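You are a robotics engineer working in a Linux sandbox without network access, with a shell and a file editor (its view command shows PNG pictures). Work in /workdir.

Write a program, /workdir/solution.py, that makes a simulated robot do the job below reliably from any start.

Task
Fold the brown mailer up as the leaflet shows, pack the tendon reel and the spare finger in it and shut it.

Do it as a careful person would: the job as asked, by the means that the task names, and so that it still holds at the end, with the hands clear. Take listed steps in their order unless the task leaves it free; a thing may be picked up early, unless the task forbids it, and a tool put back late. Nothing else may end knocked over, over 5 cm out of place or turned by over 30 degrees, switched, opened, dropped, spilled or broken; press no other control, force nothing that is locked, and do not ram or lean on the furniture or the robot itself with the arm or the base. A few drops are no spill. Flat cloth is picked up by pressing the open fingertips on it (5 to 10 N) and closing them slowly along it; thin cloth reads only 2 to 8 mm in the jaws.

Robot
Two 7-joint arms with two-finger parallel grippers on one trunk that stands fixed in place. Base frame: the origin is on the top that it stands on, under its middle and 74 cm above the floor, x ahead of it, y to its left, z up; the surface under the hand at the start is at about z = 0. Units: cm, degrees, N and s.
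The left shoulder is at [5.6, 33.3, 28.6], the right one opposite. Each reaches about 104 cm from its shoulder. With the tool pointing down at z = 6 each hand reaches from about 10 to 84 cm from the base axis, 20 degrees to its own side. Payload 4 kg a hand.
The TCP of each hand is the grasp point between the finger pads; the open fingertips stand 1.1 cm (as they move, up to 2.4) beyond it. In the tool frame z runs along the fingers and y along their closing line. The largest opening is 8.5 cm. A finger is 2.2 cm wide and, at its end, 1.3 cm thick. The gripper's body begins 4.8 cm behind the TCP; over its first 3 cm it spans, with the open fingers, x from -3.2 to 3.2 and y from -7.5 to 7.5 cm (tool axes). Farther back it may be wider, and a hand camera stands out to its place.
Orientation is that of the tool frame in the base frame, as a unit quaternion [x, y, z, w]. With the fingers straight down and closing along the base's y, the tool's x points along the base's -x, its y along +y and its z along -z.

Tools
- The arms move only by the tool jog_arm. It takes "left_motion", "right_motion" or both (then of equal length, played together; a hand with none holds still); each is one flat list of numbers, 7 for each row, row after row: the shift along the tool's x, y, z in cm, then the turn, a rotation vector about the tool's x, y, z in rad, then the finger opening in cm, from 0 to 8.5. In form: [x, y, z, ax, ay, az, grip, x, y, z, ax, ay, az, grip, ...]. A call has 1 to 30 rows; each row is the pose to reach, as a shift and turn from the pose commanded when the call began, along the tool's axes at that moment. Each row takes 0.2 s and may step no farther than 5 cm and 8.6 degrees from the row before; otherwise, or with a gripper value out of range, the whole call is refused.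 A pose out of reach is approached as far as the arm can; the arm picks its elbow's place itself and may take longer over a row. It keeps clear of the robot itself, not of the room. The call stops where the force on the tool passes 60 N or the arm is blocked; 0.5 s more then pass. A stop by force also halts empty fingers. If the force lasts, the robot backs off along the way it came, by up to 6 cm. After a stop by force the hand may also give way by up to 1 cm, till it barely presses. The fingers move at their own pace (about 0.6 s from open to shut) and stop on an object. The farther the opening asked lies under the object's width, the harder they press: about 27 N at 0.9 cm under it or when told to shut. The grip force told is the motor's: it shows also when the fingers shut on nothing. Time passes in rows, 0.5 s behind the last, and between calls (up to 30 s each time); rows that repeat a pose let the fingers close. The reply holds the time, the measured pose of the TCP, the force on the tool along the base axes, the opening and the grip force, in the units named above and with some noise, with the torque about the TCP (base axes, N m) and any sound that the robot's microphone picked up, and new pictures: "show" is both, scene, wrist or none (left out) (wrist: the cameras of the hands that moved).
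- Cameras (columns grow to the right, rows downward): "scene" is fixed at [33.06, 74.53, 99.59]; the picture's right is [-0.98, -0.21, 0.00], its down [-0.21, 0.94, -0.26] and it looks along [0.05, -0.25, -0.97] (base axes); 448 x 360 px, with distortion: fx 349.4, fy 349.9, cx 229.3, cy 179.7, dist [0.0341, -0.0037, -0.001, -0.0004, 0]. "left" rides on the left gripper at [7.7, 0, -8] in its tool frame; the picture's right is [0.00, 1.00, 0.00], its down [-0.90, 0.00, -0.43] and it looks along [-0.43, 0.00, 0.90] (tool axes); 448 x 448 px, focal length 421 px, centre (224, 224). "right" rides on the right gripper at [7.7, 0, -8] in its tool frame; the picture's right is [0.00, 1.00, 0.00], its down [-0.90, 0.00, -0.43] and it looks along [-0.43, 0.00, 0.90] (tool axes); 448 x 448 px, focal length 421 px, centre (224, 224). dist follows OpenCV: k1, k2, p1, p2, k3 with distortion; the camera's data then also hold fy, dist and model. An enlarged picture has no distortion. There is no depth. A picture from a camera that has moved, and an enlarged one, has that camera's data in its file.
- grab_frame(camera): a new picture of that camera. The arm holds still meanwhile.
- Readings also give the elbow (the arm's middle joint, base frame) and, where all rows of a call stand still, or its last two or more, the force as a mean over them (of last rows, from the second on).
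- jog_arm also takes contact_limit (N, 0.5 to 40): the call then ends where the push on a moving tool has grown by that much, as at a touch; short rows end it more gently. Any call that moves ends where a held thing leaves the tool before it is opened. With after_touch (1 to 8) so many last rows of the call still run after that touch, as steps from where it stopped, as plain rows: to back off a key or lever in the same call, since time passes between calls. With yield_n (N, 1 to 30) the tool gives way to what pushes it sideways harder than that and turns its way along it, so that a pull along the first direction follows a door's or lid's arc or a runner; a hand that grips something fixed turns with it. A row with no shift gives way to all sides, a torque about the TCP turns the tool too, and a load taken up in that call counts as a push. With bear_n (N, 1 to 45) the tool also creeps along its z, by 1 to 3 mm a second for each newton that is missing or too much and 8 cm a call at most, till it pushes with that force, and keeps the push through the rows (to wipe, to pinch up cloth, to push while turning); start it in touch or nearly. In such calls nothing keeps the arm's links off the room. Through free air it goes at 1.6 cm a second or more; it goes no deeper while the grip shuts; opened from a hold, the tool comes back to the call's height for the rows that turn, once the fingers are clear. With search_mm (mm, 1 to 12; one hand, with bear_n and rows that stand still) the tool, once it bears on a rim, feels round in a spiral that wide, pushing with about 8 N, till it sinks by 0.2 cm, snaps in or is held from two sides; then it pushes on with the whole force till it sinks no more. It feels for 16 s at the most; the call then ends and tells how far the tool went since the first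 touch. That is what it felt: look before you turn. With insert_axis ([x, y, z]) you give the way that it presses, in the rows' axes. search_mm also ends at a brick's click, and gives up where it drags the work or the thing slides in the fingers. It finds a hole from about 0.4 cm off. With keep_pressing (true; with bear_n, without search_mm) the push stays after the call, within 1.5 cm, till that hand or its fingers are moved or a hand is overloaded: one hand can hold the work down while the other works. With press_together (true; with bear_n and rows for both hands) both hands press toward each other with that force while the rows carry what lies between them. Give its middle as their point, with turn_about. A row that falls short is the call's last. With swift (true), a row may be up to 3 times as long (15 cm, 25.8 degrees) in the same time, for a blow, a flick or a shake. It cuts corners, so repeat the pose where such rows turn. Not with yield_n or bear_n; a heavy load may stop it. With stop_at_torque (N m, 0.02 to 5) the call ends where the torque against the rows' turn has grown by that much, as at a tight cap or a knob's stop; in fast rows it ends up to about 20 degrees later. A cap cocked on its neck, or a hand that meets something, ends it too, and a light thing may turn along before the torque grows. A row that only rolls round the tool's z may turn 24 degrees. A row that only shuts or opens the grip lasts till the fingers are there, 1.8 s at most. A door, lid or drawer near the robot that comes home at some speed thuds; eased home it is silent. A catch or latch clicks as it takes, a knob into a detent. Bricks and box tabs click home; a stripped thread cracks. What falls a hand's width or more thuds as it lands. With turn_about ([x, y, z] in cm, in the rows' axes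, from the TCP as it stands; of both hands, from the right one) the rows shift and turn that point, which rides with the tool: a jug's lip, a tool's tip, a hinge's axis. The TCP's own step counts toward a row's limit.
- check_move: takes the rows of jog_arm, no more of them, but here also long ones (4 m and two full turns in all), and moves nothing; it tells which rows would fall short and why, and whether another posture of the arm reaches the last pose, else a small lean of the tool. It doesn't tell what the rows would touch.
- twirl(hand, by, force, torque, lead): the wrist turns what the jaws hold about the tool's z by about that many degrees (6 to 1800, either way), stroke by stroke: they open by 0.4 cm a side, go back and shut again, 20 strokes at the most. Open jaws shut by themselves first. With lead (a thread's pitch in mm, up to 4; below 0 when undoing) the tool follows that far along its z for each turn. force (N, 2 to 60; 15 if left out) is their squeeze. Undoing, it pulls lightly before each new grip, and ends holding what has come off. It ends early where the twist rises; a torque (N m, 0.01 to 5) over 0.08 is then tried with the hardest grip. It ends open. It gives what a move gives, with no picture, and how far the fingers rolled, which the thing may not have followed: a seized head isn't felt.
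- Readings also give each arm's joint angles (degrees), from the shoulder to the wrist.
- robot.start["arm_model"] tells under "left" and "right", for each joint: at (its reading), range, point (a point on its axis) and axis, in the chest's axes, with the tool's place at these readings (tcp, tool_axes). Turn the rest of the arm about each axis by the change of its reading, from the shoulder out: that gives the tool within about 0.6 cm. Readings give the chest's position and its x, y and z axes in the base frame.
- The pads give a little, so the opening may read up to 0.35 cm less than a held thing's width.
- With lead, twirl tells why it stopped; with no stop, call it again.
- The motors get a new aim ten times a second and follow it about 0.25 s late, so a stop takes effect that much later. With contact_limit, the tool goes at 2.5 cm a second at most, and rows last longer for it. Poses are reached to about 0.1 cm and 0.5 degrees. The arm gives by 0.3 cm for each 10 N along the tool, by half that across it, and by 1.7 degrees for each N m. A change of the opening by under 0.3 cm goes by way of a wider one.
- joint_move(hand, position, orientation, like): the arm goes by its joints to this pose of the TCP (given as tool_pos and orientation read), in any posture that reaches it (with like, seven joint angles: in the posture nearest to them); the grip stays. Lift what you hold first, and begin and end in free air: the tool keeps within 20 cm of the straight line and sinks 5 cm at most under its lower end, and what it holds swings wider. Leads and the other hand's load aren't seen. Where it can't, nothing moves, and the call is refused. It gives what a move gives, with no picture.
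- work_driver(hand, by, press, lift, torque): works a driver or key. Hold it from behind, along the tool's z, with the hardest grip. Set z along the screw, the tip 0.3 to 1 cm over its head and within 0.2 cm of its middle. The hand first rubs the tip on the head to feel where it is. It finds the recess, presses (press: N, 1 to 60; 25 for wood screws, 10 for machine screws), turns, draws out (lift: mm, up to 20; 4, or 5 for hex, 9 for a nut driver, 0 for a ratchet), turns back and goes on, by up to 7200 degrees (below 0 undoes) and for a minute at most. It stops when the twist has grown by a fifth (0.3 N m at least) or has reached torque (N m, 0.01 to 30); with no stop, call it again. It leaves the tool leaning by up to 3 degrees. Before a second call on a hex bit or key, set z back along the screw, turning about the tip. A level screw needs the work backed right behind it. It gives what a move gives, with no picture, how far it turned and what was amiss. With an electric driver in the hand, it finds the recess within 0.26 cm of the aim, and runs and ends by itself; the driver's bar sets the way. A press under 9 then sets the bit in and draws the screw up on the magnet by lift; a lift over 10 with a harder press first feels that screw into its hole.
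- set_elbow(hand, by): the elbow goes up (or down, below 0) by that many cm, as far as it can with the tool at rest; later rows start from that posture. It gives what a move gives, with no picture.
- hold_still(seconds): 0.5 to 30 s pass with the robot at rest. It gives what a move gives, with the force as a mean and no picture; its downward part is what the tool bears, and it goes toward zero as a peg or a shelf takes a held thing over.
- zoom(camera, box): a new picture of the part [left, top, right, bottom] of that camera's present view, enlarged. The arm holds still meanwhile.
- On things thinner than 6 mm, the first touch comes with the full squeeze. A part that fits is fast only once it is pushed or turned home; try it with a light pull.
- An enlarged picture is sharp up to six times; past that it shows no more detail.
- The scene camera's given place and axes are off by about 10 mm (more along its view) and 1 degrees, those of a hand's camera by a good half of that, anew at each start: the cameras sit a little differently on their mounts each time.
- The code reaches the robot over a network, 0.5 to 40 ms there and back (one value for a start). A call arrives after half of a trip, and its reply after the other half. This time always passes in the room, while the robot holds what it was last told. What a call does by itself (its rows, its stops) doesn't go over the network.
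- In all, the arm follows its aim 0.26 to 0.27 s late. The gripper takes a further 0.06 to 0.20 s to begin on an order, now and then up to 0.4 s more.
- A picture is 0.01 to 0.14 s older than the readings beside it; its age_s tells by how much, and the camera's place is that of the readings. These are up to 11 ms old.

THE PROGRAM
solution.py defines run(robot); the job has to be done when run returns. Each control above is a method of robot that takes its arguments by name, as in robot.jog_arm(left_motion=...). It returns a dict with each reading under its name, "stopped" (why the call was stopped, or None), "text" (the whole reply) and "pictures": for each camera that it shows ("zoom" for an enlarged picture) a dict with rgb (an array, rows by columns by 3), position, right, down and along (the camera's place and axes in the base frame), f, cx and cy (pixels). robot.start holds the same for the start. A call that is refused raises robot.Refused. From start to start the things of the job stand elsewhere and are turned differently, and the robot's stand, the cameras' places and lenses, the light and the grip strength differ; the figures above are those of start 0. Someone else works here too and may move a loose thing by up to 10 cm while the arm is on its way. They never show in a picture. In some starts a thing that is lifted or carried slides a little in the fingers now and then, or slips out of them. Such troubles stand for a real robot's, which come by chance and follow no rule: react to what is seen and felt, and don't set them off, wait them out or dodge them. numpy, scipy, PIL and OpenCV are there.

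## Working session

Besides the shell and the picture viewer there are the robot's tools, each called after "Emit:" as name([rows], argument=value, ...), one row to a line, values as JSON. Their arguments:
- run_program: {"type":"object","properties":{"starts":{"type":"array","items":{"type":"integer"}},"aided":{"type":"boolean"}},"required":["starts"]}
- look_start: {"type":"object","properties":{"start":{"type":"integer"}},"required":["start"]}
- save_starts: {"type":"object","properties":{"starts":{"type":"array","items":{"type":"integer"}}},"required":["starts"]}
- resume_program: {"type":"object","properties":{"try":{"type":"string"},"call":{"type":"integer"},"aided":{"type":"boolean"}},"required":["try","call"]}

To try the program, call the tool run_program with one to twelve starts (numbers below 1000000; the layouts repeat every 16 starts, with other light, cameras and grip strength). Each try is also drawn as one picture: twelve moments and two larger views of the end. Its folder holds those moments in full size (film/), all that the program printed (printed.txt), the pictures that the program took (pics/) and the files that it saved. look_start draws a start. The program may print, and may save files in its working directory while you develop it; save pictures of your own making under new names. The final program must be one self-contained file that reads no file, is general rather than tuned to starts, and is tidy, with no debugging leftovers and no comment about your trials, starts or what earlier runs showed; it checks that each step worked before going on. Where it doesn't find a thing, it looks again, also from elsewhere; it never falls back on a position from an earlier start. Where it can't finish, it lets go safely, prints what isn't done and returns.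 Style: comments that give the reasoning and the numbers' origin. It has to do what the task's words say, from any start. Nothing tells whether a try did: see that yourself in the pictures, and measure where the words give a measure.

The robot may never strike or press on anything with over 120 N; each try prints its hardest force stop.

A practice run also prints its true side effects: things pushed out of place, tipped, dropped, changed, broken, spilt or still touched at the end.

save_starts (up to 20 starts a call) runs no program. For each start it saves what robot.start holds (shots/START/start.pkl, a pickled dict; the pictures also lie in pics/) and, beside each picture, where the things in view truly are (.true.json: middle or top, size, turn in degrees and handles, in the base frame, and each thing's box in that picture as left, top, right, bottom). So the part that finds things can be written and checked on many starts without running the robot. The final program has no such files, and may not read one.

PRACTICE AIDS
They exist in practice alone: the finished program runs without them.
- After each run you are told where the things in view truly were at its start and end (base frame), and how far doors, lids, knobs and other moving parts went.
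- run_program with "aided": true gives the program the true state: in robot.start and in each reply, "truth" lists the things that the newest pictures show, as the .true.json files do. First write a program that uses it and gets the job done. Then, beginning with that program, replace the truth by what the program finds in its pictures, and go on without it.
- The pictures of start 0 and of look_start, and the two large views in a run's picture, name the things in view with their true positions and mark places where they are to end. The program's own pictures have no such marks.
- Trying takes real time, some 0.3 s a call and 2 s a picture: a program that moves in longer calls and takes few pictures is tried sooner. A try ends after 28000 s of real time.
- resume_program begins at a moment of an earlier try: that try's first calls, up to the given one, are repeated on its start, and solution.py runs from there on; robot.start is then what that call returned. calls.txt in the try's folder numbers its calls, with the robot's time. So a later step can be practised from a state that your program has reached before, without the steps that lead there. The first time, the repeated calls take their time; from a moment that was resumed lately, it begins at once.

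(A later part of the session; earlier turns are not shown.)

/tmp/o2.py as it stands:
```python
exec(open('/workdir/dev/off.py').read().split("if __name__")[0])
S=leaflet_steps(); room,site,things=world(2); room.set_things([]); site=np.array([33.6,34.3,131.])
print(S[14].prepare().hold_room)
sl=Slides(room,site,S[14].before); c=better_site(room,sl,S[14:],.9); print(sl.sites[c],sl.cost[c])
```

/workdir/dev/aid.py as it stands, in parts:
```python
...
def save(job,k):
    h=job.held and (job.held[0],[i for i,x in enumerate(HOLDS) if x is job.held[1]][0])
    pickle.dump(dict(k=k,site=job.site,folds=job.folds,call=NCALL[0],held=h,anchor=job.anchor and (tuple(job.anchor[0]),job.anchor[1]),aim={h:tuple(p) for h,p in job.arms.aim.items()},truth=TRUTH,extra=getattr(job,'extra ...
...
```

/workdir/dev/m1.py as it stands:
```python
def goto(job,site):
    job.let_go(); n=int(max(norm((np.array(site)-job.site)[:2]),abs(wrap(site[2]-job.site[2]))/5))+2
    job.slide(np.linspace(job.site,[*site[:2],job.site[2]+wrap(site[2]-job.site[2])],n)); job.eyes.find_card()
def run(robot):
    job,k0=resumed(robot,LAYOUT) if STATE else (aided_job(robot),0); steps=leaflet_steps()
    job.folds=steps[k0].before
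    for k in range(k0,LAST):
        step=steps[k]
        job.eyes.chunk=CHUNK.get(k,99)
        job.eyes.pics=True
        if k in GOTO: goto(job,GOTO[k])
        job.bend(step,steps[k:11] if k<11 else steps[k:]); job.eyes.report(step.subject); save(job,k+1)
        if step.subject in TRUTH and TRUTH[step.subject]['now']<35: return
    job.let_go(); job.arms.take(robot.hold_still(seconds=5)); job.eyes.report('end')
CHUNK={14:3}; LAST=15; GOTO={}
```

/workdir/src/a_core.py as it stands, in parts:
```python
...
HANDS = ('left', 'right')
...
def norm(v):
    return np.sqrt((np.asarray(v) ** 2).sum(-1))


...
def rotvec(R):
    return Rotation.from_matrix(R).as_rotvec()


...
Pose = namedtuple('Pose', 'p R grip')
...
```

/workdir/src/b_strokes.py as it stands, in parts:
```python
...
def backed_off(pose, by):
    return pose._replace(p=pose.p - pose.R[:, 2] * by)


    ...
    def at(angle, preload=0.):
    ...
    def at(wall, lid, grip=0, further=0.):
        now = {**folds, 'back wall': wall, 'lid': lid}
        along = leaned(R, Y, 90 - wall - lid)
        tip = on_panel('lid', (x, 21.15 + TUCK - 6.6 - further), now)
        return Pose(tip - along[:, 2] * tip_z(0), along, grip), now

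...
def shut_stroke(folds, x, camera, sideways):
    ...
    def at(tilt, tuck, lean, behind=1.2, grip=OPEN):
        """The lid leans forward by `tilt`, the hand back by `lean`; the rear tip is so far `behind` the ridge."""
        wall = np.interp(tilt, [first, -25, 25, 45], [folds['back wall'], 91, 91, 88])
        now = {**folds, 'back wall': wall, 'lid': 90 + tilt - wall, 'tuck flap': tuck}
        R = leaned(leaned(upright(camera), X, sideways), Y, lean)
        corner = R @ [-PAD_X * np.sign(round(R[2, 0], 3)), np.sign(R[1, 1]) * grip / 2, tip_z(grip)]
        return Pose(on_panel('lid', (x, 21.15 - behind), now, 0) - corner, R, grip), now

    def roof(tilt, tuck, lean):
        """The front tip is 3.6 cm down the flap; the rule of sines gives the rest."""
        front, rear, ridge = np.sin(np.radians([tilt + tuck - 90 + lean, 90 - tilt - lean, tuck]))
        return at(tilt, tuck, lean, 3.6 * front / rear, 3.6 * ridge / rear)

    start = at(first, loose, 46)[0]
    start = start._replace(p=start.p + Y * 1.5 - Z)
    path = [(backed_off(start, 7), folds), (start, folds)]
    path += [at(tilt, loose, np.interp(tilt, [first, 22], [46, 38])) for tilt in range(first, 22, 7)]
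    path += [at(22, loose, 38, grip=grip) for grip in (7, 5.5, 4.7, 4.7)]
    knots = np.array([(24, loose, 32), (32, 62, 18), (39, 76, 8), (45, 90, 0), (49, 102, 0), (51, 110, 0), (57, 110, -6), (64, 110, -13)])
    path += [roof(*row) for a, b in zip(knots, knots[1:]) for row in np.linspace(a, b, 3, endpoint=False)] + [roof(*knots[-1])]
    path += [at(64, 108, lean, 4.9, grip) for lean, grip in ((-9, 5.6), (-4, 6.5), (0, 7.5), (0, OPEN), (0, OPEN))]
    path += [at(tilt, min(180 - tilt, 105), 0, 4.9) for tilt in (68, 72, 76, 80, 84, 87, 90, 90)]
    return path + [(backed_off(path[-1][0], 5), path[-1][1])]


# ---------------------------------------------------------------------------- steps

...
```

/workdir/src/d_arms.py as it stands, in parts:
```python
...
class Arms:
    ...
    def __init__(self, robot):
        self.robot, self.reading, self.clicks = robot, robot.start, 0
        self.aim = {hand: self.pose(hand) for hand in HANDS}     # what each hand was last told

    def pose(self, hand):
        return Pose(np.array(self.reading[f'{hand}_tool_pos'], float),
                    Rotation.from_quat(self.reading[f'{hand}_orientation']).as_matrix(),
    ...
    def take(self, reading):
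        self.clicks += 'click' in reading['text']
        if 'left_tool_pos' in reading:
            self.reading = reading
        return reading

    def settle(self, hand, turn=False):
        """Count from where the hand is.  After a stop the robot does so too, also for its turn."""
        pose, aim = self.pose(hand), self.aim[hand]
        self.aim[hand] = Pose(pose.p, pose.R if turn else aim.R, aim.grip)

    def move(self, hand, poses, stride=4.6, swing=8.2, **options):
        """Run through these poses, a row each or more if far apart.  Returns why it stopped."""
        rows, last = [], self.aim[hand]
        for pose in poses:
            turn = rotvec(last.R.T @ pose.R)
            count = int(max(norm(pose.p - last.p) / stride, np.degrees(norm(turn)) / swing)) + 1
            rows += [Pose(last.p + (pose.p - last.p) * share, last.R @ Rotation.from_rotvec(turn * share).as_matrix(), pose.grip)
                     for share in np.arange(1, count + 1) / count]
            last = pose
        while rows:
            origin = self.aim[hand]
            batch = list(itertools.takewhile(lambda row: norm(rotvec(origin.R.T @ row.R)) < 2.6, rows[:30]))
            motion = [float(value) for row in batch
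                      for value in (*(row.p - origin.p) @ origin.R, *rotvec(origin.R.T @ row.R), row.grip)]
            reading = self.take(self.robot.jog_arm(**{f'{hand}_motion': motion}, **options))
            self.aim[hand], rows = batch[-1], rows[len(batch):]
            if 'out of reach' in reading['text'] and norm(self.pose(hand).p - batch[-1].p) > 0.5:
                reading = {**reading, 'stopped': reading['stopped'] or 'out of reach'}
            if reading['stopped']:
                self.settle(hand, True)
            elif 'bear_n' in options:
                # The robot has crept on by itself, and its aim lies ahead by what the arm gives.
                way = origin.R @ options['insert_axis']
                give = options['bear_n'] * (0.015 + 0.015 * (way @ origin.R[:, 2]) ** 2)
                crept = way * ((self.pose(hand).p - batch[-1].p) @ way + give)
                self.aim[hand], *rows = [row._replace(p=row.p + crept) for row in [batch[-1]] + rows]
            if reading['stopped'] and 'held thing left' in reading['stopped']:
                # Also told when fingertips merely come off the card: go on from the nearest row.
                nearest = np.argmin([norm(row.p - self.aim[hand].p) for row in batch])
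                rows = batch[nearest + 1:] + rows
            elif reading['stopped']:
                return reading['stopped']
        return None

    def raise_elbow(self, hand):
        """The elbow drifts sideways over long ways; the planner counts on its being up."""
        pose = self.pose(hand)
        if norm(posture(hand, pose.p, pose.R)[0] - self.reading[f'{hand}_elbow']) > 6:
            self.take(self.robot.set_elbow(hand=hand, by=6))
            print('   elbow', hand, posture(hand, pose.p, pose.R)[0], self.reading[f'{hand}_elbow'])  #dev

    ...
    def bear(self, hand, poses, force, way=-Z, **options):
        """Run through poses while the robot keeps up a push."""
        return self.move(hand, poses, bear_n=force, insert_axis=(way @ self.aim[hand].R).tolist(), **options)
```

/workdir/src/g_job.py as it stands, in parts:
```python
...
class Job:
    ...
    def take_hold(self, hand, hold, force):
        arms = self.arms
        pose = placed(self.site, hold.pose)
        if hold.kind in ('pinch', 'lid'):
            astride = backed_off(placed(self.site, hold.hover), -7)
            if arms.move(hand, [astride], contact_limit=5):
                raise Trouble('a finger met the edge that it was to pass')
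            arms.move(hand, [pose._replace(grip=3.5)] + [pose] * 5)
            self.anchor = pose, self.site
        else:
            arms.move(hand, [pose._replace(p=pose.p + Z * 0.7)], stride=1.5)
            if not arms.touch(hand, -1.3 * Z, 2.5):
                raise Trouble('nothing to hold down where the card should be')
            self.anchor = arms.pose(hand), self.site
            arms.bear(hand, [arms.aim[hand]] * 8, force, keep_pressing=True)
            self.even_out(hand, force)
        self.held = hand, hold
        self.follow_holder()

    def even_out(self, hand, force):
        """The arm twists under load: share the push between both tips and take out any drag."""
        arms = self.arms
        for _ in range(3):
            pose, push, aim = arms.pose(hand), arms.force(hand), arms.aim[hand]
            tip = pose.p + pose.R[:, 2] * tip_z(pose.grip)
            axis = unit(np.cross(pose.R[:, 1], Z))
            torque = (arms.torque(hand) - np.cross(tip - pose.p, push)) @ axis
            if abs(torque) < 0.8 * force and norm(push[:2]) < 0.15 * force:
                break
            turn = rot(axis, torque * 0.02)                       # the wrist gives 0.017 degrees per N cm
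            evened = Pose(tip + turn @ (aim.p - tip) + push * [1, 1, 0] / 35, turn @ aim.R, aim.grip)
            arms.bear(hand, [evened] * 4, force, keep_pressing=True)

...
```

Emit:
resume_program(try="054_start2", call=264, aided=true)

```text
start 2: the program crashed; ended at 647 s after 17 calls; force stops 0; side effects: wh mailer right side is still touched; wh mailer right roll is still touched; picture: runs/058_start2/film.png
truly, at the start (base frame, cm): brown mailer middle [27.5, 43.4, 0.1], turned -108.0 degrees; tendon reel middle [49.2, 59.3, 0.9], turned 172.0 degrees; brown mailer inside top [27.9, 43.3, 0.3], turned -108.0 degrees; spare finger middle [38.3, 64.7, 1.0], turned -44.0 degrees; brown mailer back wall middle [35.3, 40.9, 0.1], turned to -0.0 degrees (shut 90.0, open 0.0); leaflet middle [57.6, 15.3, 13.3], turned -138.0 degrees; brown mailer left back ear middle [38.4, 51.0, 0.1], turned to 0.0 degrees (shut 90.0, open 0.0); brown mailer lid middle [42.9, 38.4, 0.1], turned to -0.0 degrees (shut 90.0, open 0.0); brown mailer left lid wing middle [46.0, 47.8, 0.1], turned to 0.0 degrees (shut 90.0, open 0.0); brown mailer left outer wall middle [31.2, 54.6, 0.1], turned to -0.0 degrees (shut 90.0, open 0.0); brown mailer left wall top middle [32.2, 57.7, 0.1], turned to -0.0 degrees (shut 90.0, open 0.0); brown mailer tuck flap middle [50.2, 36.0, 0.1], turned to -0.0 degrees (shut 90.0, open 0.0); brown mailer right back ear middle [31.8, 30.8, 0.1], turned to 0.0 degrees (shut 90.0, open 0.0); brown mailer right lid wing middle [39.8, 28.9, 0.1], turned to 0.0 degrees (shut 90.0, open 0.0); brown mailer left inner wall middle [33.2, 60.8, 0.1], turned to -0.0 degrees (shut 90.0, open 0.0); brown mailer front wall middle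 [19.8, 45.9, 0.1], turned to 0.0 degrees (shut 90.0, open 0.0)
truly, at the end (base frame, cm): brown mailer middle [39.8, 27.5, 0.1], turned 102.0 degrees; tendon reel middle [49.2, 59.3, 0.9], turned 172.0 degrees; brown mailer inside top [39.4, 27.4, 0.3], turned 102.0 degrees; spare finger middle [38.3, 64.7, 1.0], turned -44.0 degrees; brown mailer right wall top middle [38.0, 35.7, 6.2], turned to 83.4 degrees (shut 90.0, open 0.0); brown mailer tuck flap middle [26.6, 24.6, 15.4], turned to 44.4 degrees (shut 90.0, open 0.0); brown mailer right outer wall middle [37.9, 36.0, 3.2], turned to 90.4 degrees (shut 90.0, open 0.0); brown mailer right inner wall middle [38.1, 35.4, 3.3], turned to 95.9 degrees (shut 90.0, open 0.0); brown mailer right back ear middle [34.8, 35.0, 3.2], turned to 90.2 degrees (shut 90.0, open 0.0); brown mailer right lid wing middle [30.2, 33.1, 11.1], turned to 95.6 degrees (shut 90.0, open 0.0); brown mailer lid middle [30.4, 25.5, 9.4], turned to -41.8 degrees (shut 90.0, open 0.0); brown mailer front wall middle [44.8, 28.6, 3.1], turned to 89.9 degrees (shut 90.0, open 0.0); brown mailer left lid wing middle [33.5, 18.4, 11.1], turned to 94.2 degrees (shut 90.0, open 0.0); brown mailer back wall middle [34.4, 26.3, 3.1], turned to 83.2 degrees (shut 90.0, open 0.0); brown mailer left wall top middle [41.6, 19.2, 6.2], turned to 83.6 degrees (shut 90.0, open 0.0); brown mailer left inner wall middle [41.5, 19.6, 3.3], turned to 95.7 degrees (shut 90.0, open 0.0)
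truly, parts that move: brown mailer back wall turns from 90 (shut) to 0 (open) degrees: -0 at the start, -0 to 83.2 on the way, 83.2 at the end; brown mailer left back ear turns from 90 (shut) to 0 (open) degrees: 0 at the start, 0 to 89.4 on the way, 89.4 at the end; brown mailer lid turns from 90 (shut) to 0 (open) degrees: -0 at the start, -41.8 to -0 on the way, -41.8 at the end; brown mailer left lid wing turns from 90 (shut) to 0 (open) degrees: 0 at the start, 0 to 94.3 on the way, 94.2 at the end; brown mailer left outer wall turns from 90 (shut) to 0 (open) degrees: -0 at the start, -0 to 89.6 on the way, 89.6 at the end; brown mailer left wall top turns from 90 (shut) to 0 (open) degrees: -0 at the start, -0 to 83.6 on the way, 83.6 at the end; brown mailer tuck flap turns from 90 (shut) to 0 (open) degrees: -0 at the start, -0 to 44.5 on the way, 44.4 at the end; brown mailer right back ear turns from 90 (shut) to 0 (open) degrees: 0 at the start, 0 to 90.2 on the way, 90.2 at the end
  site error [-0.78  0.01] 0.1
   bw=83 e=0.0,0.0,0.0 fw=90 lbe=89 lfe=90 lid=-42 liw=96 low=90 lwing=94 lwt=84 rbe=89 rfe=89 riw=96 row=90 rwing=96 rwt=83 tf=44
   ~ right hand out of reach, approached as far as the arm can: row 1
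   elbow right [  5.67 -10.88  64.37] [-0.92, -10.56, 63.7]
   stop: stopped in row 1 (left hand): the held thing left the tool; the commanded pose is now the measured one
Traceback (most recent call last):
  File "solution.py", line 1630, in run
    job.bend(step,steps[k:11] if k<11 else steps[k:]); job.eyes.report(step.subject); save(job,k+1)
    ~~~~~~~~^^^^^^^^^^^^^^^^^^^^^^^^^^^^^^^^^^^^^^^^^
  File "solution.py", line 1523, in bend
    self.stroke(step, plan)
    ~~~~~~~~~~~^^^^^^^^^^^^
  File "solution.py", line 1479, in stroke
    if arms.move(hand, [path[1]], contact_limit=5):
       ~~~~~~~~~^^^^^^^^^^^^^^^^^^^^^^^^^^^^^^^^^^
  File "solution.py", line 1196, in move
    reading = self.take(self.robot.jog_arm(**{f'{hand}_motion': motion}, **options))
                        ~~~~~~~~~~~~~~~~~~^^^^^^^^^^^^^^^^^^^^^^^^^^^^^^^^^^^^^^^^^
Refused: row 1 steps farther than a row can; nothing moved
```

```bash
cd /workdir && python - <<'EOF'
p='src/d_arms.py'; s=open(p).read()
a=s.index("    def move(self, hand, poses"); b=s.index("    def raise_elbow")
s=s[:a]+'''    def move(self, hand, poses, stride=4.6, swing=8.2, **options):
        """Run through these poses, a row each or more if far apart.  Returns why it stopped."""
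        if self.pressing and self.pressing[0] == hand:
            self.pressing = None
        while poses:
            origin, rows = self.aim[hand], []
            for pose in poses:
                last = rows[-1] if rows else origin
                turn = rotvec(last.R.T @ pose.R)
                count = int(max(norm(pose.p - last.p) / stride, np.degrees(norm(turn)) / swing)) + 1
                rows += [Pose(last.p + (pose.p - last.p) * share, last.R @ Rotation.from_rotvec(turn * share).as_matrix(), pose.grip)
                         for share in np.arange(1, count + 1) / count]
            batch = list(itertools.takewhile(lambda row: norm(rotvec(origin.R.T @ row.R)) < 2.6, rows[:30]))
            motion = [float(value) for row in batch
                      for value in (*(row.p - origin.p) @ origin.R, *rotvec(origin.R.T @ row.R), row.grip)]
            reading = self.take(self.robot.jog_arm(**{f'{hand}_motion': motion}, **options))
            self.aim[hand], poses, stopped = batch[-1], rows[len(batch):], reading['stopped']
            if 'out of reach' in reading['text'] and norm(self.pose(hand).p - batch[-1].p) > 0.5:
                stopped = stopped or 'out of reach'
            if stopped:
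                self.settle(hand, True)
                if 'held thing left' not in stopped or self.carrying:
                    return stopped
                # Also told when fingertips merely come off the card: go on from the nearest row.
                poses = rows[np.argmin([norm(row.p - self.aim[hand].p) for row in batch]):]
                if self.pressing:
                    self.settle(self.pressing[0], True)
                    self.keep_pressing(*self.pressing)
            elif 'bear_n' in options:
                # The robot has crept on by itself, and its aim lies ahead by what the arm gives.
                way = origin.R @ options['insert_axis']
                give = options['bear_n'] * (0.015 + 0.015 * (way @ origin.R[:, 2]) ** 2)
                crept = way * ((self.pose(hand).p - batch[-1].p) @ way + give)
                self.aim[hand], *poses = [row._replace(p=row.p + crept) for row in [batch[-1]] + poses]
        return None

'''+s[b:]
s=s.replace("""        self.aim = {hand: self.pose(hand) for hand in HANDS}     # what each hand was last told
""","""        self.aim = {hand: self.pose(hand) for hand in HANDS}     # what each hand was last told
        self.pressing = None                                      # (hand, force) while one holds the card down
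        self.carrying = False
""")
s+='''
    def keep_pressing(self, hand, force, pose=None):
        self.bear(hand, [pose or self.aim[hand]] * (4 if pose else 8), force, keep_pressing=True)
        self.pressing = hand, force
'''
open(p,'w').write(s)
p='src/g_job.py'; s=open(p).read()
s=s.replace("arms.bear(hand, [arms.aim[hand]] * 8, force, keep_pressing=True)","arms.keep_pressing(hand, force)")
s=s.replace("arms.bear(hand, [evened] * 4, force, keep_pressing=True)","arms.keep_pressing(hand, force, evened)")
open(p,'w').write(s)
EOF
./rs runs/054_start2 14 dev/m1.py
```

```text
resume 054_start2 call 264
```

Emit:
resume_program(try="054_start2", call=264, aided=true)

```text
start 2: the program ran to its end; ended at 681 s after 58 calls; force stops 0; side effects: wh mailer lid is still touched; picture: runs/059_start2/film.png
truly, at the start (base frame, cm): brown mailer middle [27.5, 43.4, 0.1], turned -108.0 degrees; tendon reel middle [49.2, 59.3, 0.9], turned 172.0 degrees; brown mailer inside top [27.9, 43.3, 0.3], turned -108.0 degrees; spare finger middle [38.3, 64.7, 1.0], turned -44.0 degrees; brown mailer back wall middle [35.3, 40.9, 0.1], turned to -0.0 degrees (shut 90.0, open 0.0); leaflet middle [57.6, 15.3, 13.3], turned -138.0 degrees; brown mailer left back ear middle [38.4, 51.0, 0.1], turned to 0.0 degrees (shut 90.0, open 0.0); brown mailer lid middle [42.9, 38.4, 0.1], turned to -0.0 degrees (shut 90.0, open 0.0); brown mailer left lid wing middle [46.0, 47.8, 0.1], turned to 0.0 degrees (shut 90.0, open 0.0); brown mailer left outer wall middle [31.2, 54.6, 0.1], turned to -0.0 degrees (shut 90.0, open 0.0); brown mailer left wall top middle [32.2, 57.7, 0.1], turned to -0.0 degrees (shut 90.0, open 0.0); brown mailer tuck flap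 middle [50.2, 36.0, 0.1], turned to -0.0 degrees (shut 90.0, open 0.0); brown mailer right back ear middle [31.8, 30.8, 0.1], turned to 0.0 degrees (shut 90.0, open 0.0); brown mailer right lid wing middle [39.8, 28.9, 0.1], turned to 0.0 degrees (shut 90.0, open 0.0); brown mailer left inner wall middle [33.2, 60.8, 0.1], turned to -0.0 degrees (shut 90.0, open 0.0); brown mailer front wall middle [19.8, 45.9, 0.1], turned to 0.0 degrees (shut 90.0, open 0.0)
truly, at the end (base frame, cm): brown mailer middle [39.8, 27.4, 0.1], turned 101.0 degrees; tendon reel middle [49.2, 59.3, 0.9], turned 172.0 degrees; spare finger middle [38.3, 64.7, 1.0], turned -44.0 degrees; brown mailer tuck flap middle [44.6, 28.3, 12.3], turned to 57.2 degrees (shut 90.0, open 0.0); brown mailer right lid wing middle [38.6, 34.8, 8.0], turned to 95.6 degrees (shut 90.0, open 0.0); brown mailer right wall top middle [38.2, 35.7, 6.2], turned to 83.3 degrees (shut 90.0, open 0.0); brown mailer lid middle [38.5, 27.1, 9.6], turned to 45.5 degrees (shut 90.0, open 0.0); brown mailer right outer wall middle [38.1, 35.9, 3.2], turned to 89.6 degrees (shut 90.0, open 0.0); brown mailer right inner wall middle [38.2, 35.3, 3.3], turned to 95.9 degrees (shut 90.0, open 0.0); brown mailer right back ear middle [35.4, 35.1, 2.9], turned to 89.5 degrees (shut 90.0, open 0.0); brown mailer left lid wing middle [41.5, 20.0, 8.0], turned to 94.2 degrees (shut 90.0, open 0.0); brown mailer front wall middle [44.9, 28.4, 3.1], turned to 89.6 degrees (shut 90.0, open 0.0); brown mailer left wall top middle [41.5, 19.1, 6.2], turned to 83.7 degrees (shut 90.0, open 0.0); brown mailer left inner wall middle [41.4, 19.4, 3.3], turned to 95.6 degrees (shut 90.0, open 0.0); brown mailer left outer wall middle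 [41.6, 18.8, 3.2], turned to 89.6 degrees (shut 90.0, open 0.0); brown mailer back wall middle [34.9, 26.4, 3.2], turned to 91.3 degrees (shut 90.0, open 0.0)
truly, parts that move: brown mailer back wall turns from 90 (shut) to 0 (open) degrees: -0 at the start, -0 to 91.3 on the way, 91.3 at the end; brown mailer left back ear turns from 90 (shut) to 0 (open) degrees: 0 at the start, 0 to 89.5 on the way, 89.5 at the end; brown mailer lid turns from 90 (shut) to 0 (open) degrees: -0 at the start, -41.6 to 85.1 on the way, 45.5 at the end; brown mailer left lid wing turns from 90 (shut) to 0 (open) degrees: 0 at the start, 0 to 94.3 on the way, 94.2 at the end; brown mailer left outer wall turns from 90 (shut) to 0 (open) degrees: -0 at the start, -0 to 89.6 on the way, 89.6 at the end; brown mailer left wall top turns from 90 (shut) to 0 (open) degrees: -0 at the start, -0 to 83.7 on the way, 83.7 at the end; brown mailer tuck flap turns from 90 (shut) to 0 (open) degrees: -0 at the start, -0 to 117.7 on the way, 57.2 at the end; brown mailer right back ear turns from 90 (shut) to 0 (open) degrees: 0 at the start, 0 to 89.5 on the way, 89.5 at the end
] -0.0
   bw=83 e=0.0,0.0,0.0 fw=90 lbe=89 lfe=90 lid=-42 liw=96 low=90 lwing=94 lwt=84 rbe=89 rfe=89 riw=96 row=90 rwing=96 rwt=83 tf=44
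   ~ right hand out of reach, approached as far as the arm can: row 1
   elbow right [  5.65 -10.91  64.39] [-0.81, -10.62, 63.79]
   e=-0.0,-0.0,0.2
lid: right margin 2.3 axis [-0.34  0.68  0.65] cam [0.94 0.25 0.24] tip [ 1.48  8.68 14.41] | hold rim [ 9.18 -1.    6.11] [ 0.37 -0.    0.93] | offset [0. 0. 0.] call 281
   3/50 z3 F [ 0.3 -1.2  0.5] err [-0.13 -0.13  0.08] g 8.50 bw=85 lid=-27 rbe=90 H [ 0.  1. 26.]
   6/50 z4 F [-0.2  0.9 -0.5] err [-0.07 -0.02  0.02] g 8.50 bw=91 lbe=90 lid=-15 H [ 0.  1. 25.]
   9/50 z5 F [-0.2  0.4 -0.3] err [-0.06  0.03 -0.08] g 8.50 lid=6 H [-0.  1. 24.]
   12/50 z6 F [ 0.7  0.6 -0.2] err [-0.08 -0.02 -0.09] g 5.53 lid=20 H [ 1.  1. 26.]
   15/50 z7 F [-0.2  0.1  0.7] err [-0.13  0.07 -0.19] g 4.79 lid=23 tf=50 H [-0.  2. 24.]
   18/50 z8 F [-0.2 -1.3  0.5] err [-0.27 -0.06 -0.03] g 5.00 lid=31 tf=61 H [ 0. -0. 25.]
   21/50 z9 F [-0.1 -1.7  2.8] err [-0.25 -0.07 -0.15] g 5.20 lid=38 tf=78 H [ 0.  2. 25.]
   24/50 z10 F [-1.  -2.5  2.2] err [-0.16 -0.   -0.06] g 5.20 lid=44 tf=94 H [-0.  2. 26.]
   27/50 z11 F [ 1.1 -2.4  1.8] err [-0.18  0.03 -0.15] g 5.39 lid=49 tf=109 H [ 1.  1. 25.]
   30/50 z12 F [-0.2 -3.   1.5] err [-0.17  0.01 -0.16] g 5.39 lid=51 tf=118 H [ 0.  0. 24.]
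   33/50 z13 F [ 0.3 -1.1  1.9] err [-0.21  0.13 -0.05] g 5.43 lid=52 H [ 0.  2. 24.]
   36/50 z14 F [ 0.  -3.7  2.8] err [-0.33  0.11 -0.05] g 5.43 lid=59 tf=117 H [-0.  0. 25.]
   39/50 z15 F [0.6 1.2 1.7] err [-0.27 -0.06 -0.09] g 7.84 lid=60 tf=69 H [ 1.  1. 24.]
   42/50 z16 F [1.1 0.8 2.7] err [-0.24  0.18 -0.09] g 8.50 lid=63 tf=66 H [ 0.  0. 25.]
   45/50 z17 F [0.  1.3 1. ] err [-0.33  0.06 -0.07] g 8.50 lid=77 H [ 1.  1. 24.]
   48/50 z18 F [-3.1  0.8  7.6] err [-0.29  0.07  0.16] g 8.50 lid=85 tf=56 H [ 0.  0. 23.]
   50/50 z19 F [-0.1 -0.2  0.3] err [-0.16  0.04 -0.31] g 8.50 lid=46 tf=57 H [ 1.  1. 24.]
== lid t=670 call 316 z20: bw=91 fw=90 lbe=90 lfe=90 liw=96 lwing=94 low=90 lwt=84 lid=46 rbe=90 rfe=89 riw=96 rwing=96 row=90 rwt=83 tf=57 | site [ 39.89  27.57 100.92] err [-0.07  0.  ] 0.1 0
   stop: stopped in row 5 (left hand): the held thing left the tool; the commanded pose is now the measured one
== end t=681 call 322 z21: bw=91 fw=90 lbe=90 lfe=90 liw=96 lwing=94 low=90 lwt=84 lid=46 rbe=90 rfe=89 riw=96 rwing=96 row=90 rwt=83 tf=57 | site [ 39.81  27.51 101.04] err [-0.11  0.03] -0.0 0
```

```bash
cd /workdir && ./sheet v/a.png 3 1.1 runs/059_start2/z1[2-7]*.png
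```

```text
(no output)
```

View /workdir/v/a.png

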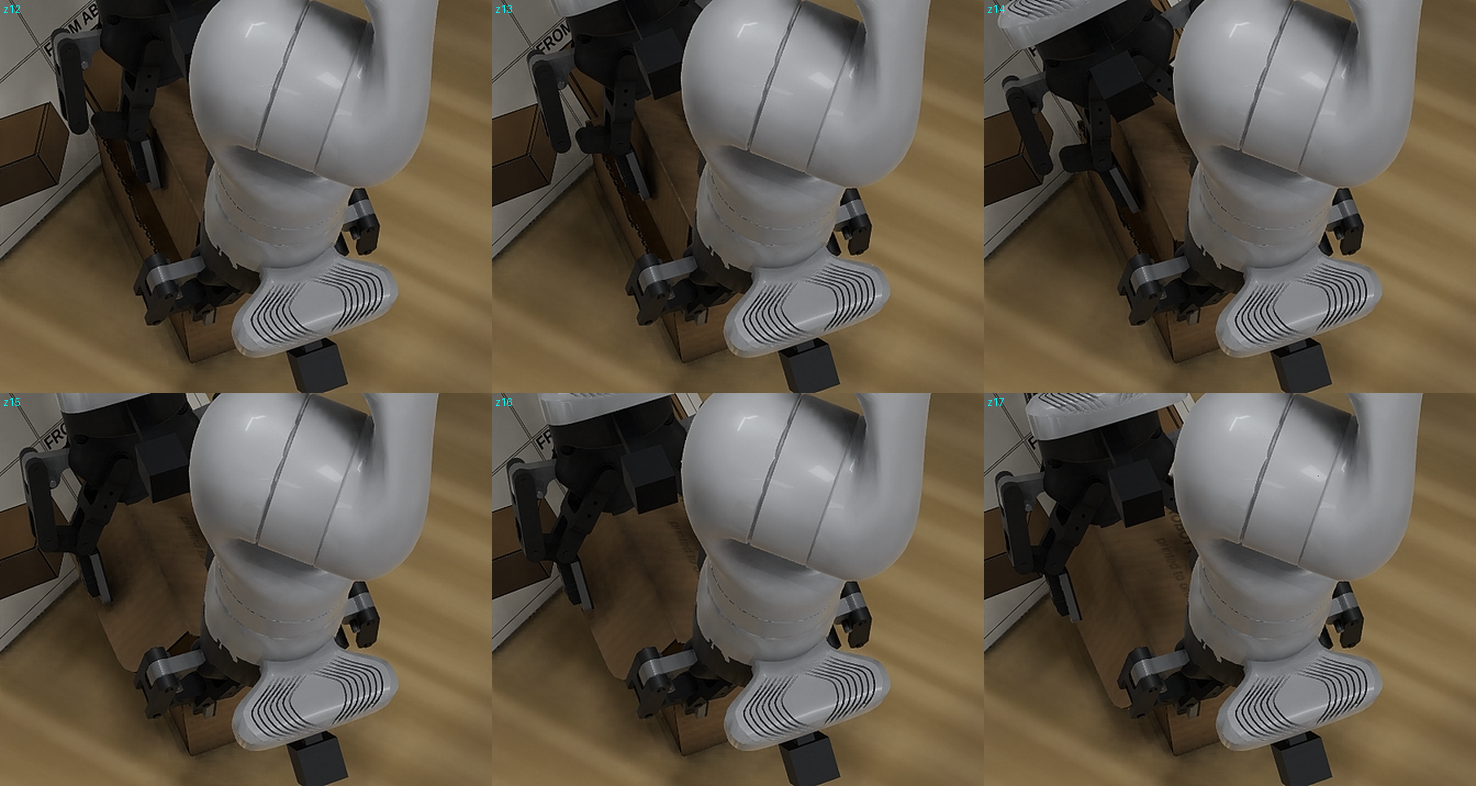

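```bash
cd /workdir && python - <<'EOF'
p='src/b_strokes.py'; s=open(p).read()
s=s.replace("wall = np.interp(tilt, [first, -25, 25, 45], [folds['back wall'], 91, 91, 88])","wall = np.interp(tilt, [first, -25], [folds['back wall'], 91])")
a=s.index("    def roof(tilt, tuck, lean):"); b=s.index("    start = at(first, loose, 46)[0]")
s=s[:a]+'''    def roof(tilt, tuck, lean, down):
        """The front tip is so far down the flap; the rule of sines gives the rest."""
        front, rear, ridge = np.sin(np.radians([tilt + tuck - 90 + lean, 90 - tilt - lean, tuck]))
        return at(tilt, tuck, lean, down * front / rear, down * ridge / rear + 0.1)

'''+s[b:]
a=s.index("    knots = np.array([(24, loose, 32)"); b=s.index("    return path + [(backed_off(path[-1][0], 5), path[-1][1])]\n\n\n# ---------------------------------------------------------------------------- steps")
s=s[:a]+'''    knots = np.array([(24, loose, 32, 3.6), (32, 62, 18, 3.6), (39, 76, 8, 3.6), (45, 90, 0, 3.6), (49, 102, 0, 3.6), (52, 111, 0, 3.5),
                      (58, 111, 0, 2.9), (64, 110, 0, 2.35), (70, 104, 0, 1.8)])
    path += [roof(*row) for a, b in zip(knots, knots[1:]) for row in np.linspace(a, b, 3, endpoint=False)]
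    path += [at(tilt, 100, 0, 5.25, grip) for tilt, grip in ((70, 5.1), (72, 5.3), (74, 5.6), (76, 5.9), (77, 6.2), (78, 6.5), (79, 6.8), (80, 6.8))]
    path += [at(tilt, 90, 0, 5.25, 6.8) for tilt in (83, 86, 88, 90, 91, 91, 91, 91)]
'''+s[b:]
open(p,'w').write(s)
EOF
python dev/diag.py 14 3; python /tmp/o2.py; ./rs runs/054_start2 14 dev/m1.py
```

```text
57 rows; ok 30 of 30
   (1.32, 35, 'lid', 2, (2.5, 180, 0))
   (1.32, 35, 'lid', 2, (2.5, 0, 0))
   (1.32, 35, 'lid', 2, (0, 180, 0))
[]
[0.4 0.8 0.9 0.4 0.8 0.9]
[ 36.6  28.3 471. ] 8.610365985079726
resume 054_start2 call 264
```

Emit:
resume_program(try="054_start2", call=264, aided=true)

```text
start 2: the program ran to its end; ended at 688 s after 63 calls; force stops 0; side effects: none; picture: runs/060_start2/film.png
truly, at the start (base frame, cm): brown mailer middle [27.5, 43.4, 0.1], turned -108.0 degrees; tendon reel middle [49.2, 59.3, 0.9], turned 172.0 degrees; brown mailer inside top [27.9, 43.3, 0.3], turned -108.0 degrees; spare finger middle [38.3, 64.7, 1.0], turned -44.0 degrees; brown mailer back wall middle [35.3, 40.9, 0.1], turned to -0.0 degrees (shut 90.0, open 0.0); leaflet middle [57.6, 15.3, 13.3], turned -138.0 degrees; brown mailer left back ear middle [38.4, 51.0, 0.1], turned to 0.0 degrees (shut 90.0, open 0.0); brown mailer lid middle [42.9, 38.4, 0.1], turned to -0.0 degrees (shut 90.0, open 0.0); brown mailer left lid wing middle [46.0, 47.8, 0.1], turned to 0.0 degrees (shut 90.0, open 0.0); brown mailer left outer wall middle [31.2, 54.6, 0.1], turned to -0.0 degrees (shut 90.0, open 0.0); brown mailer left wall top middle [32.2, 57.7, 0.1], turned to -0.0 degrees (shut 90.0, open 0.0); brown mailer tuck flap middle [50.2, 36.0, 0.1], turned to -0.0 degrees (shut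 90.0, open 0.0); brown mailer right back ear middle [31.8, 30.8, 0.1], turned to 0.0 degrees (shut 90.0, open 0.0); brown mailer right lid wing middle [39.8, 28.9, 0.1], turned to 0.0 degrees (shut 90.0, open 0.0); brown mailer left inner wall middle [33.2, 60.8, 0.1], turned to -0.0 degrees (shut 90.0, open 0.0); brown mailer front wall middle [19.8, 45.9, 0.1], turned to 0.0 degrees (shut 90.0, open 0.0)
truly, at the end (base frame, cm): brown mailer middle [36.9, 27.4, 0.1], turned 111.0 degrees; tendon reel middle [49.2, 59.3, 0.9], turned 172.0 degrees; spare finger middle [38.3, 64.7, 1.0], turned -44.0 degrees; brown mailer right wall top middle [33.9, 35.2, 6.2], turned to 83.2 degrees (shut 90.0, open 0.0); brown mailer right outer wall middle [33.8, 35.5, 3.2], turned to 89.6 degrees (shut 90.0, open 0.0); brown mailer right inner wall middle [34.0, 34.9, 3.3], turned to 96.1 degrees (shut 90.0, open 0.0); brown mailer right lid wing middle [34.2, 34.3, 3.8], turned to 95.6 degrees (shut 90.0, open 0.0); brown mailer lid middle [36.9, 27.4, 6.0], turned to 90.5 degrees (shut 90.0, open 0.0); brown mailer right front ear middle [36.8, 36.4, 3.2], turned to 89.4 degrees (shut 90.0, open 0.0); brown mailer right back ear middle [31.2, 34.2, 2.9], turned to 89.5 degrees (shut 90.0, open 0.0); brown mailer left wall top middle [40.0, 19.5, 6.2], turned to 83.7 degrees (shut 90.0, open 0.0); brown mailer tuck flap middle [41.5, 29.2, 3.2], turned to 88.8 degrees (shut 90.0, open 0.0); brown mailer front wall middle [42.0, 29.3, 3.1], turned to 83.9 degrees (shut 90.0, open 0.0); brown mailer left lid wing middle [39.7, 20.3, 3.8], turned to 94.2 degrees (shut 90.0, open 0.0); brown mailer left front ear middle [43.0, 20.7, 3.2], turned to 89.4 degrees (shut 90.0,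 open 0.0); brown mailer left inner wall middle [39.9, 19.8, 3.3], turned to 95.6 degrees (shut 90.0, open 0.0)
truly, parts that move: brown mailer back wall turns from 90 (shut) to 0 (open) degrees: -0 at the start, -0 to 91.3 on the way, 91.3 at the end; brown mailer left back ear turns from 90 (shut) to 0 (open) degrees: 0 at the start, 0 to 89.5 on the way, 89.5 at the end; brown mailer lid turns from 90 (shut) to 0 (open) degrees: -0 at the start, -41.5 to 90.6 on the way, 90.5 at the end; brown mailer left lid wing turns from 90 (shut) to 0 (open) degrees: 0 at the start, 0 to 94.3 on the way, 94.2 at the end; brown mailer left outer wall turns from 90 (shut) to 0 (open) degrees: -0 at the start, -0 to 89.6 on the way, 89.6 at the end; brown mailer left wall top turns from 90 (shut) to 0 (open) degrees: -0 at the start, -0 to 83.7 on the way, 83.7 at the end; brown mailer tuck flap turns from 90 (shut) to 0 (open) degrees: -0 at the start, -0 to 111 on the way, 88.8 at the end; brown mailer right back ear turns from 90 (shut) to 0 (open) degrees: 0 at the start, 0 to 89.8 on the way, 89.5 at the end
elbow right [  4.92 -13.17  65.68] [1.87, -13.35, 65.43]
   e=-0.0,0.1,0.2 rbe=90
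lid: right margin 2.6 axis [-0.17  0.71  0.68] cam [0.98 0.12 0.12] tip [-1.19  8.5  14.24] | hold rim [ 9.18 -1.    6.11] [ 0.37 -0.    0.93] | offset [0. 0. 0.] call 282
   3/55 z3 F [ 0.2 -0.4 -0.2] err [-0.14 -0.11  0.09] g 8.50 bw=85 lid=-26 H [ 1.  1. 24.]
   6/55 z4 F [-0.5  0.1 -0.5] err [-0.13 -0.02 -0.  ] g 8.50 bw=90 e=-0.1,0.0,0.2 lbe=90 lid=-14 H [ 1.  1. 25.]
   9/55 z5 F [ 0.7 -0.3  0.3] err [-0.04  0.03 -0.03] g 8.50 bw=91 lid=6 H [-1.  1. 25.]
   12/55 z6 F [-0.2 -0.2  0.7] err [-0.15 -0.08 -0.05] g 5.54 lid=21 H [ 0.  1. 26.]
   15/55 z7 F [-0.8  0.2  0. ] err [-0.17 -0.06 -0.1 ] g 4.96 lid=23 tf=48 H [-0.  1. 24.]
   18/55 z8 F [ 0.5 -1.3  0.9] err [-0.29  0.03  0.  ] g 5.08 lid=31 tf=61 H [ 1.  0. 26.]
   21/55 z9 F [ 0.4 -1.9  1.3] err [-0.22 -0.07 -0.14] g 5.25 lid=39 tf=74 H [ 2.  1. 25.]
   24/55 z10 F [ 0.4 -2.2  2.3] err [-0.15  0.   -0.2 ] g 5.30 lid=45 tf=89 H [ 1.  1. 25.]
   27/55 z11 F [-0.3 -2.5  2.3] err [-0.14 -0.06 -0.06] g 5.52 lid=48 tf=100 H [ 1.  1. 24.]
   30/55 z12 F [-0.5 -2.1  5.8] err [-0.14 -0.07  0.06] g 5.52 lid=50 tf=107 H [ 1.  1. 25.]
   33/55 z13 F [-0.6  0.7  2.6] err [-0.13  0.08 -0.05] g 5.36 lid=55 tf=111 H [ 0.  2. 25.]
   36/55 z14 F [-0.9  0.7  5. ] err [-0.12  0.15  0.03] g 5.36 lid=59 tf=110 H [ 1.  1. 26.]
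   39/55 z15 F [-1.5  0.2  5.2] err [-0.14  0.18  0.07] g 5.36 lid=65 tf=107 H [ 1.  1. 26.]
   42/55 z16 F [-1.   2.4  2.1] err [-0.13  0.26 -0.05] g 6.00 fw=84 lid=73 tf=99 H [ 1.  1. 24.]
   45/55 z17 F [0.2 2.1 2.8] err [-0.14  0.13 -0.05] g 6.89 lid=78 tf=97 H [ 1.  2. 25.]
   48/55 z18 F [0.8 2.1 2.6] err [-0.13  0.1  -0.02] g 6.89 lid=84 tf=94 H [ 1.  1. 24.]
   51/55 z19 F [ 0.6 -0.1  1.7] err [-0.15  0.09 -0.02] g 6.84 lid=90 tf=89 H [ 1.  1. 26.]
   54/55 z20 F [0.9 0.  2.7] err [-0.15  0.09 -0.03] g 6.84 lid=91 H [ 0.  1. 24.]
   55/55 z21 F [-0.  -0.3  0.2] err [-0.22  0.17 -0.16] g 6.81 rfe=90 H [ 2.  1. 24.]
== lid t=676 call 321 z22: bw=91 fw=84 lbe=90 lfe=90 liw=96 lwing=94 low=90 lwt=84 lid=91 rbe=90 rfe=90 riw=96 rwing=96 row=90 rwt=83 tf=89 | site [ 37.06  27.64 110.99] err [-0.11  0.1 ] 0.0 0
   stop: stopped in row 6 (left hand): the held thing left the tool; the commanded pose is now the measured one
== end t=688 call 327 z23: bw=91 fw=84 lbe=90 lfe=90 liw=96 lwing=94 low=90 lwt=84 lid=90 rbe=90 rfe=89 riw=96 rwing=96 row=90 rwt=83 tf=89 | site [ 37.07  27.69 111.13] err [-0.21  0.26] -0.1 0
```

```bash
cd /workdir && python - <<'EOF'
from PIL import Image
im=Image.open('runs/060_start2/film.png'); print(im.size); w,h=im.size; im.crop((0,int(h*.55),w,h)).save('v/a.png')
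EOF
```

```text
(1280, 1000)
```

View /workdir/v/a.png

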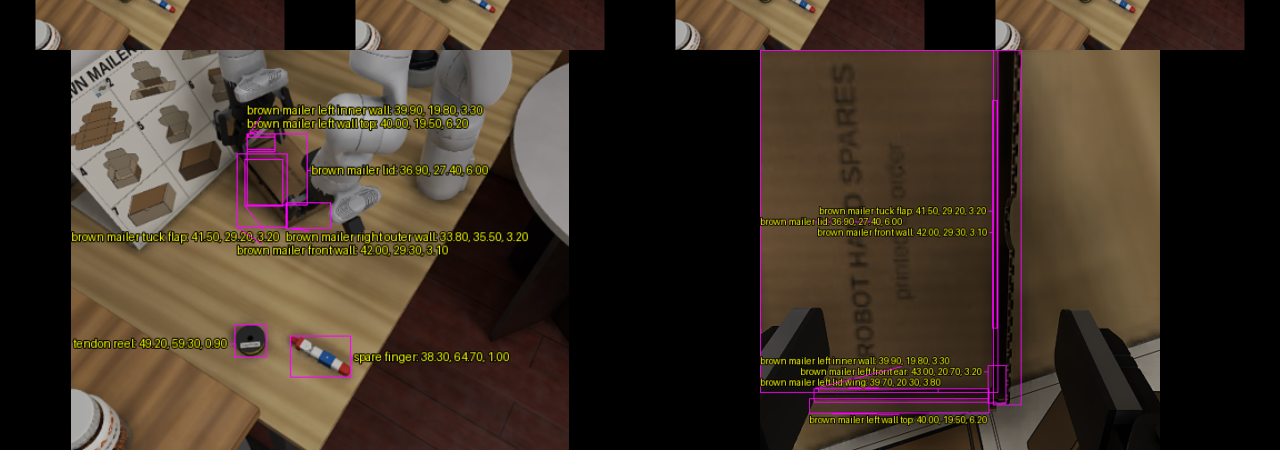

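```bash
cd /workdir && cat dev/tables.py | cut -c1-1800; ls shots/2 shots/2/pics; python - <<'EOF'
from PIL import Image, ImageDraw
import glob
W,H=373,300
im=Image.new('RGB',(W*4,H*4))
for s in range(16):
    f=glob.glob(f'shots/{s}/pics/*scene.png')[0]; t=Image.open(f).convert('RGB').resize((W,H)); ImageDraw.Draw(t).text((3,3),str(s),fill='cyan'); im.paste(t,(s%4*W,s//4*H))
im.save('v/a.png')
W=H=224
im=Image.new('RGB',(W*8,H*4))
for s in range(16):
  for j,h in enumerate(('left','right')):
    f=glob.glob(f'shots/{s}/pics/*{h}.png')[0]; t=Image.open(f).convert('RGB').resize((W,H)); ImageDraw.Draw(t).text((3,3),f'{s}{h}',fill='cyan'); im.paste(t,((s%4*2+j)*W,s//4*H))
im.save('v/b.png')
EOF
```

```text
# (yaw, low, high) per layout, rough
U1={0:86,1:88,2:88,3:88,4:90,5:76,6:86,7:88,8:86,9:86,10:86,11:76,12:60,15:86}
def table_of(s):
    s%=16
    if s==13: return Table(-90,np.array([-48,-7.]),np.array([72,63.]))
    if s==14: return Table(90,np.array([-61,-31.]),np.array([59,39.]))
    return Table(-135,np.array([-U1[s],-29.]),np.array([120-U1[s],41.]))
LEAF={4:(58,17,-135),14:(-25,-22,90)}

LAY={0: {'brown mailer': (23.5, 43.9, -108), 'tendon reel': (57.8, 48.8, 62), 'spare finger': (43.0, 64.9, -116), 'leaflet': (61.1, 22.2, -132)}, 1: {'brown mailer': (24.4, 38.9, -125), 'tendon reel': (54.5, 49.3, 73), 'spare finger': (43.5, 65.4, -147), 'leaflet': (57.0, 15.4, -140)}, 2: {'brown mailer': (27.5, 43.4, -108), 'tendon reel': (49.2, 59.3, 172), 'spare finger': (38.3, 64.7, -44), 'leaflet': (57.6, 15.3, -138)}, 3: {'brown mailer': (27.3, 42.4, -99), 'tendon reel': (54.5, 58.3, -154), 'spare finger': (38.5, 62.0, 118), 'leaflet': (56.8, 19.4, -128)}, 4: {'brown mailer': (29.5, 40.4, 173), 'tendon reel': (62.4, 61.5, -93), 'spare finger': (40.8, 59.9, 36)}, 5: {'brown mailer':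 (28.1, 37.4, 152), 'tendon reel': (47.4, 46.3, 112), 'spare finger': (35.7, 58.2, -154), 'leaflet': (45.4, 5.0, -139)}, 6: {'brown mailer': (28.7, 44.7, -84), 'tendon reel': (58.1, 48.9, -175), 'spare finger': (49.9, 63.7, -88), 'leaflet': (53.2, 13.4, -126)}, 7: {'brown mailer': (27.7, 42.6, -152), 'tendon reel': (55.9, 53.7, -5), 'spare finger': (44.3, 64.1, 22), 'leaflet': (58.0, 20.4, -123)}, 8: {'brown mailer': (21.5, 45.5, -120), 'tendon reel': (47.4, 50.9, -120), 'spare finger': (42.9, 65.3, 176), 'leaflet': (51.0, 6.7, -138)}, 9: {'brown mailer': (26.4, 39.6, -158), 'tendon reel': (55.7, 57.7, -153), 'spare finger': (52.3, 42.0, 34), 'leaflet': (59.7, 15.3, -138)}, 10: {'brown mailer': (27.9, 39.6, -151), 'tendon reel': (53.4, 45.9, -89), 'spare finger': (43.7, 64.9, -131), 'leaflet': (58.6, 16.8, -135)}, 11: {'brown mailer': (24.4, 33.0, -64), 'tendon reel': (29.9, 56.1, 11), 'spare finger': (46.9, 53.6, -49), 'leaflet': (47.5, 7.9, -124)}, 12: {'brown mailer': (17.5, 20.1, -76), 'tendon reel': (40.1, 41.9, -162), 'spare finger': (27.2, 47.2, -86), 'leaflet': (47.7, 7.7, -130)}
shots/2:
pics
start.pkl

shots/2/pics:
000_left.json
000_left.png
000_left.true.json
000_right.json
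000_right.png
000_right.true.json
000_scene.json
000_scene.png
000_scene.true.json
```

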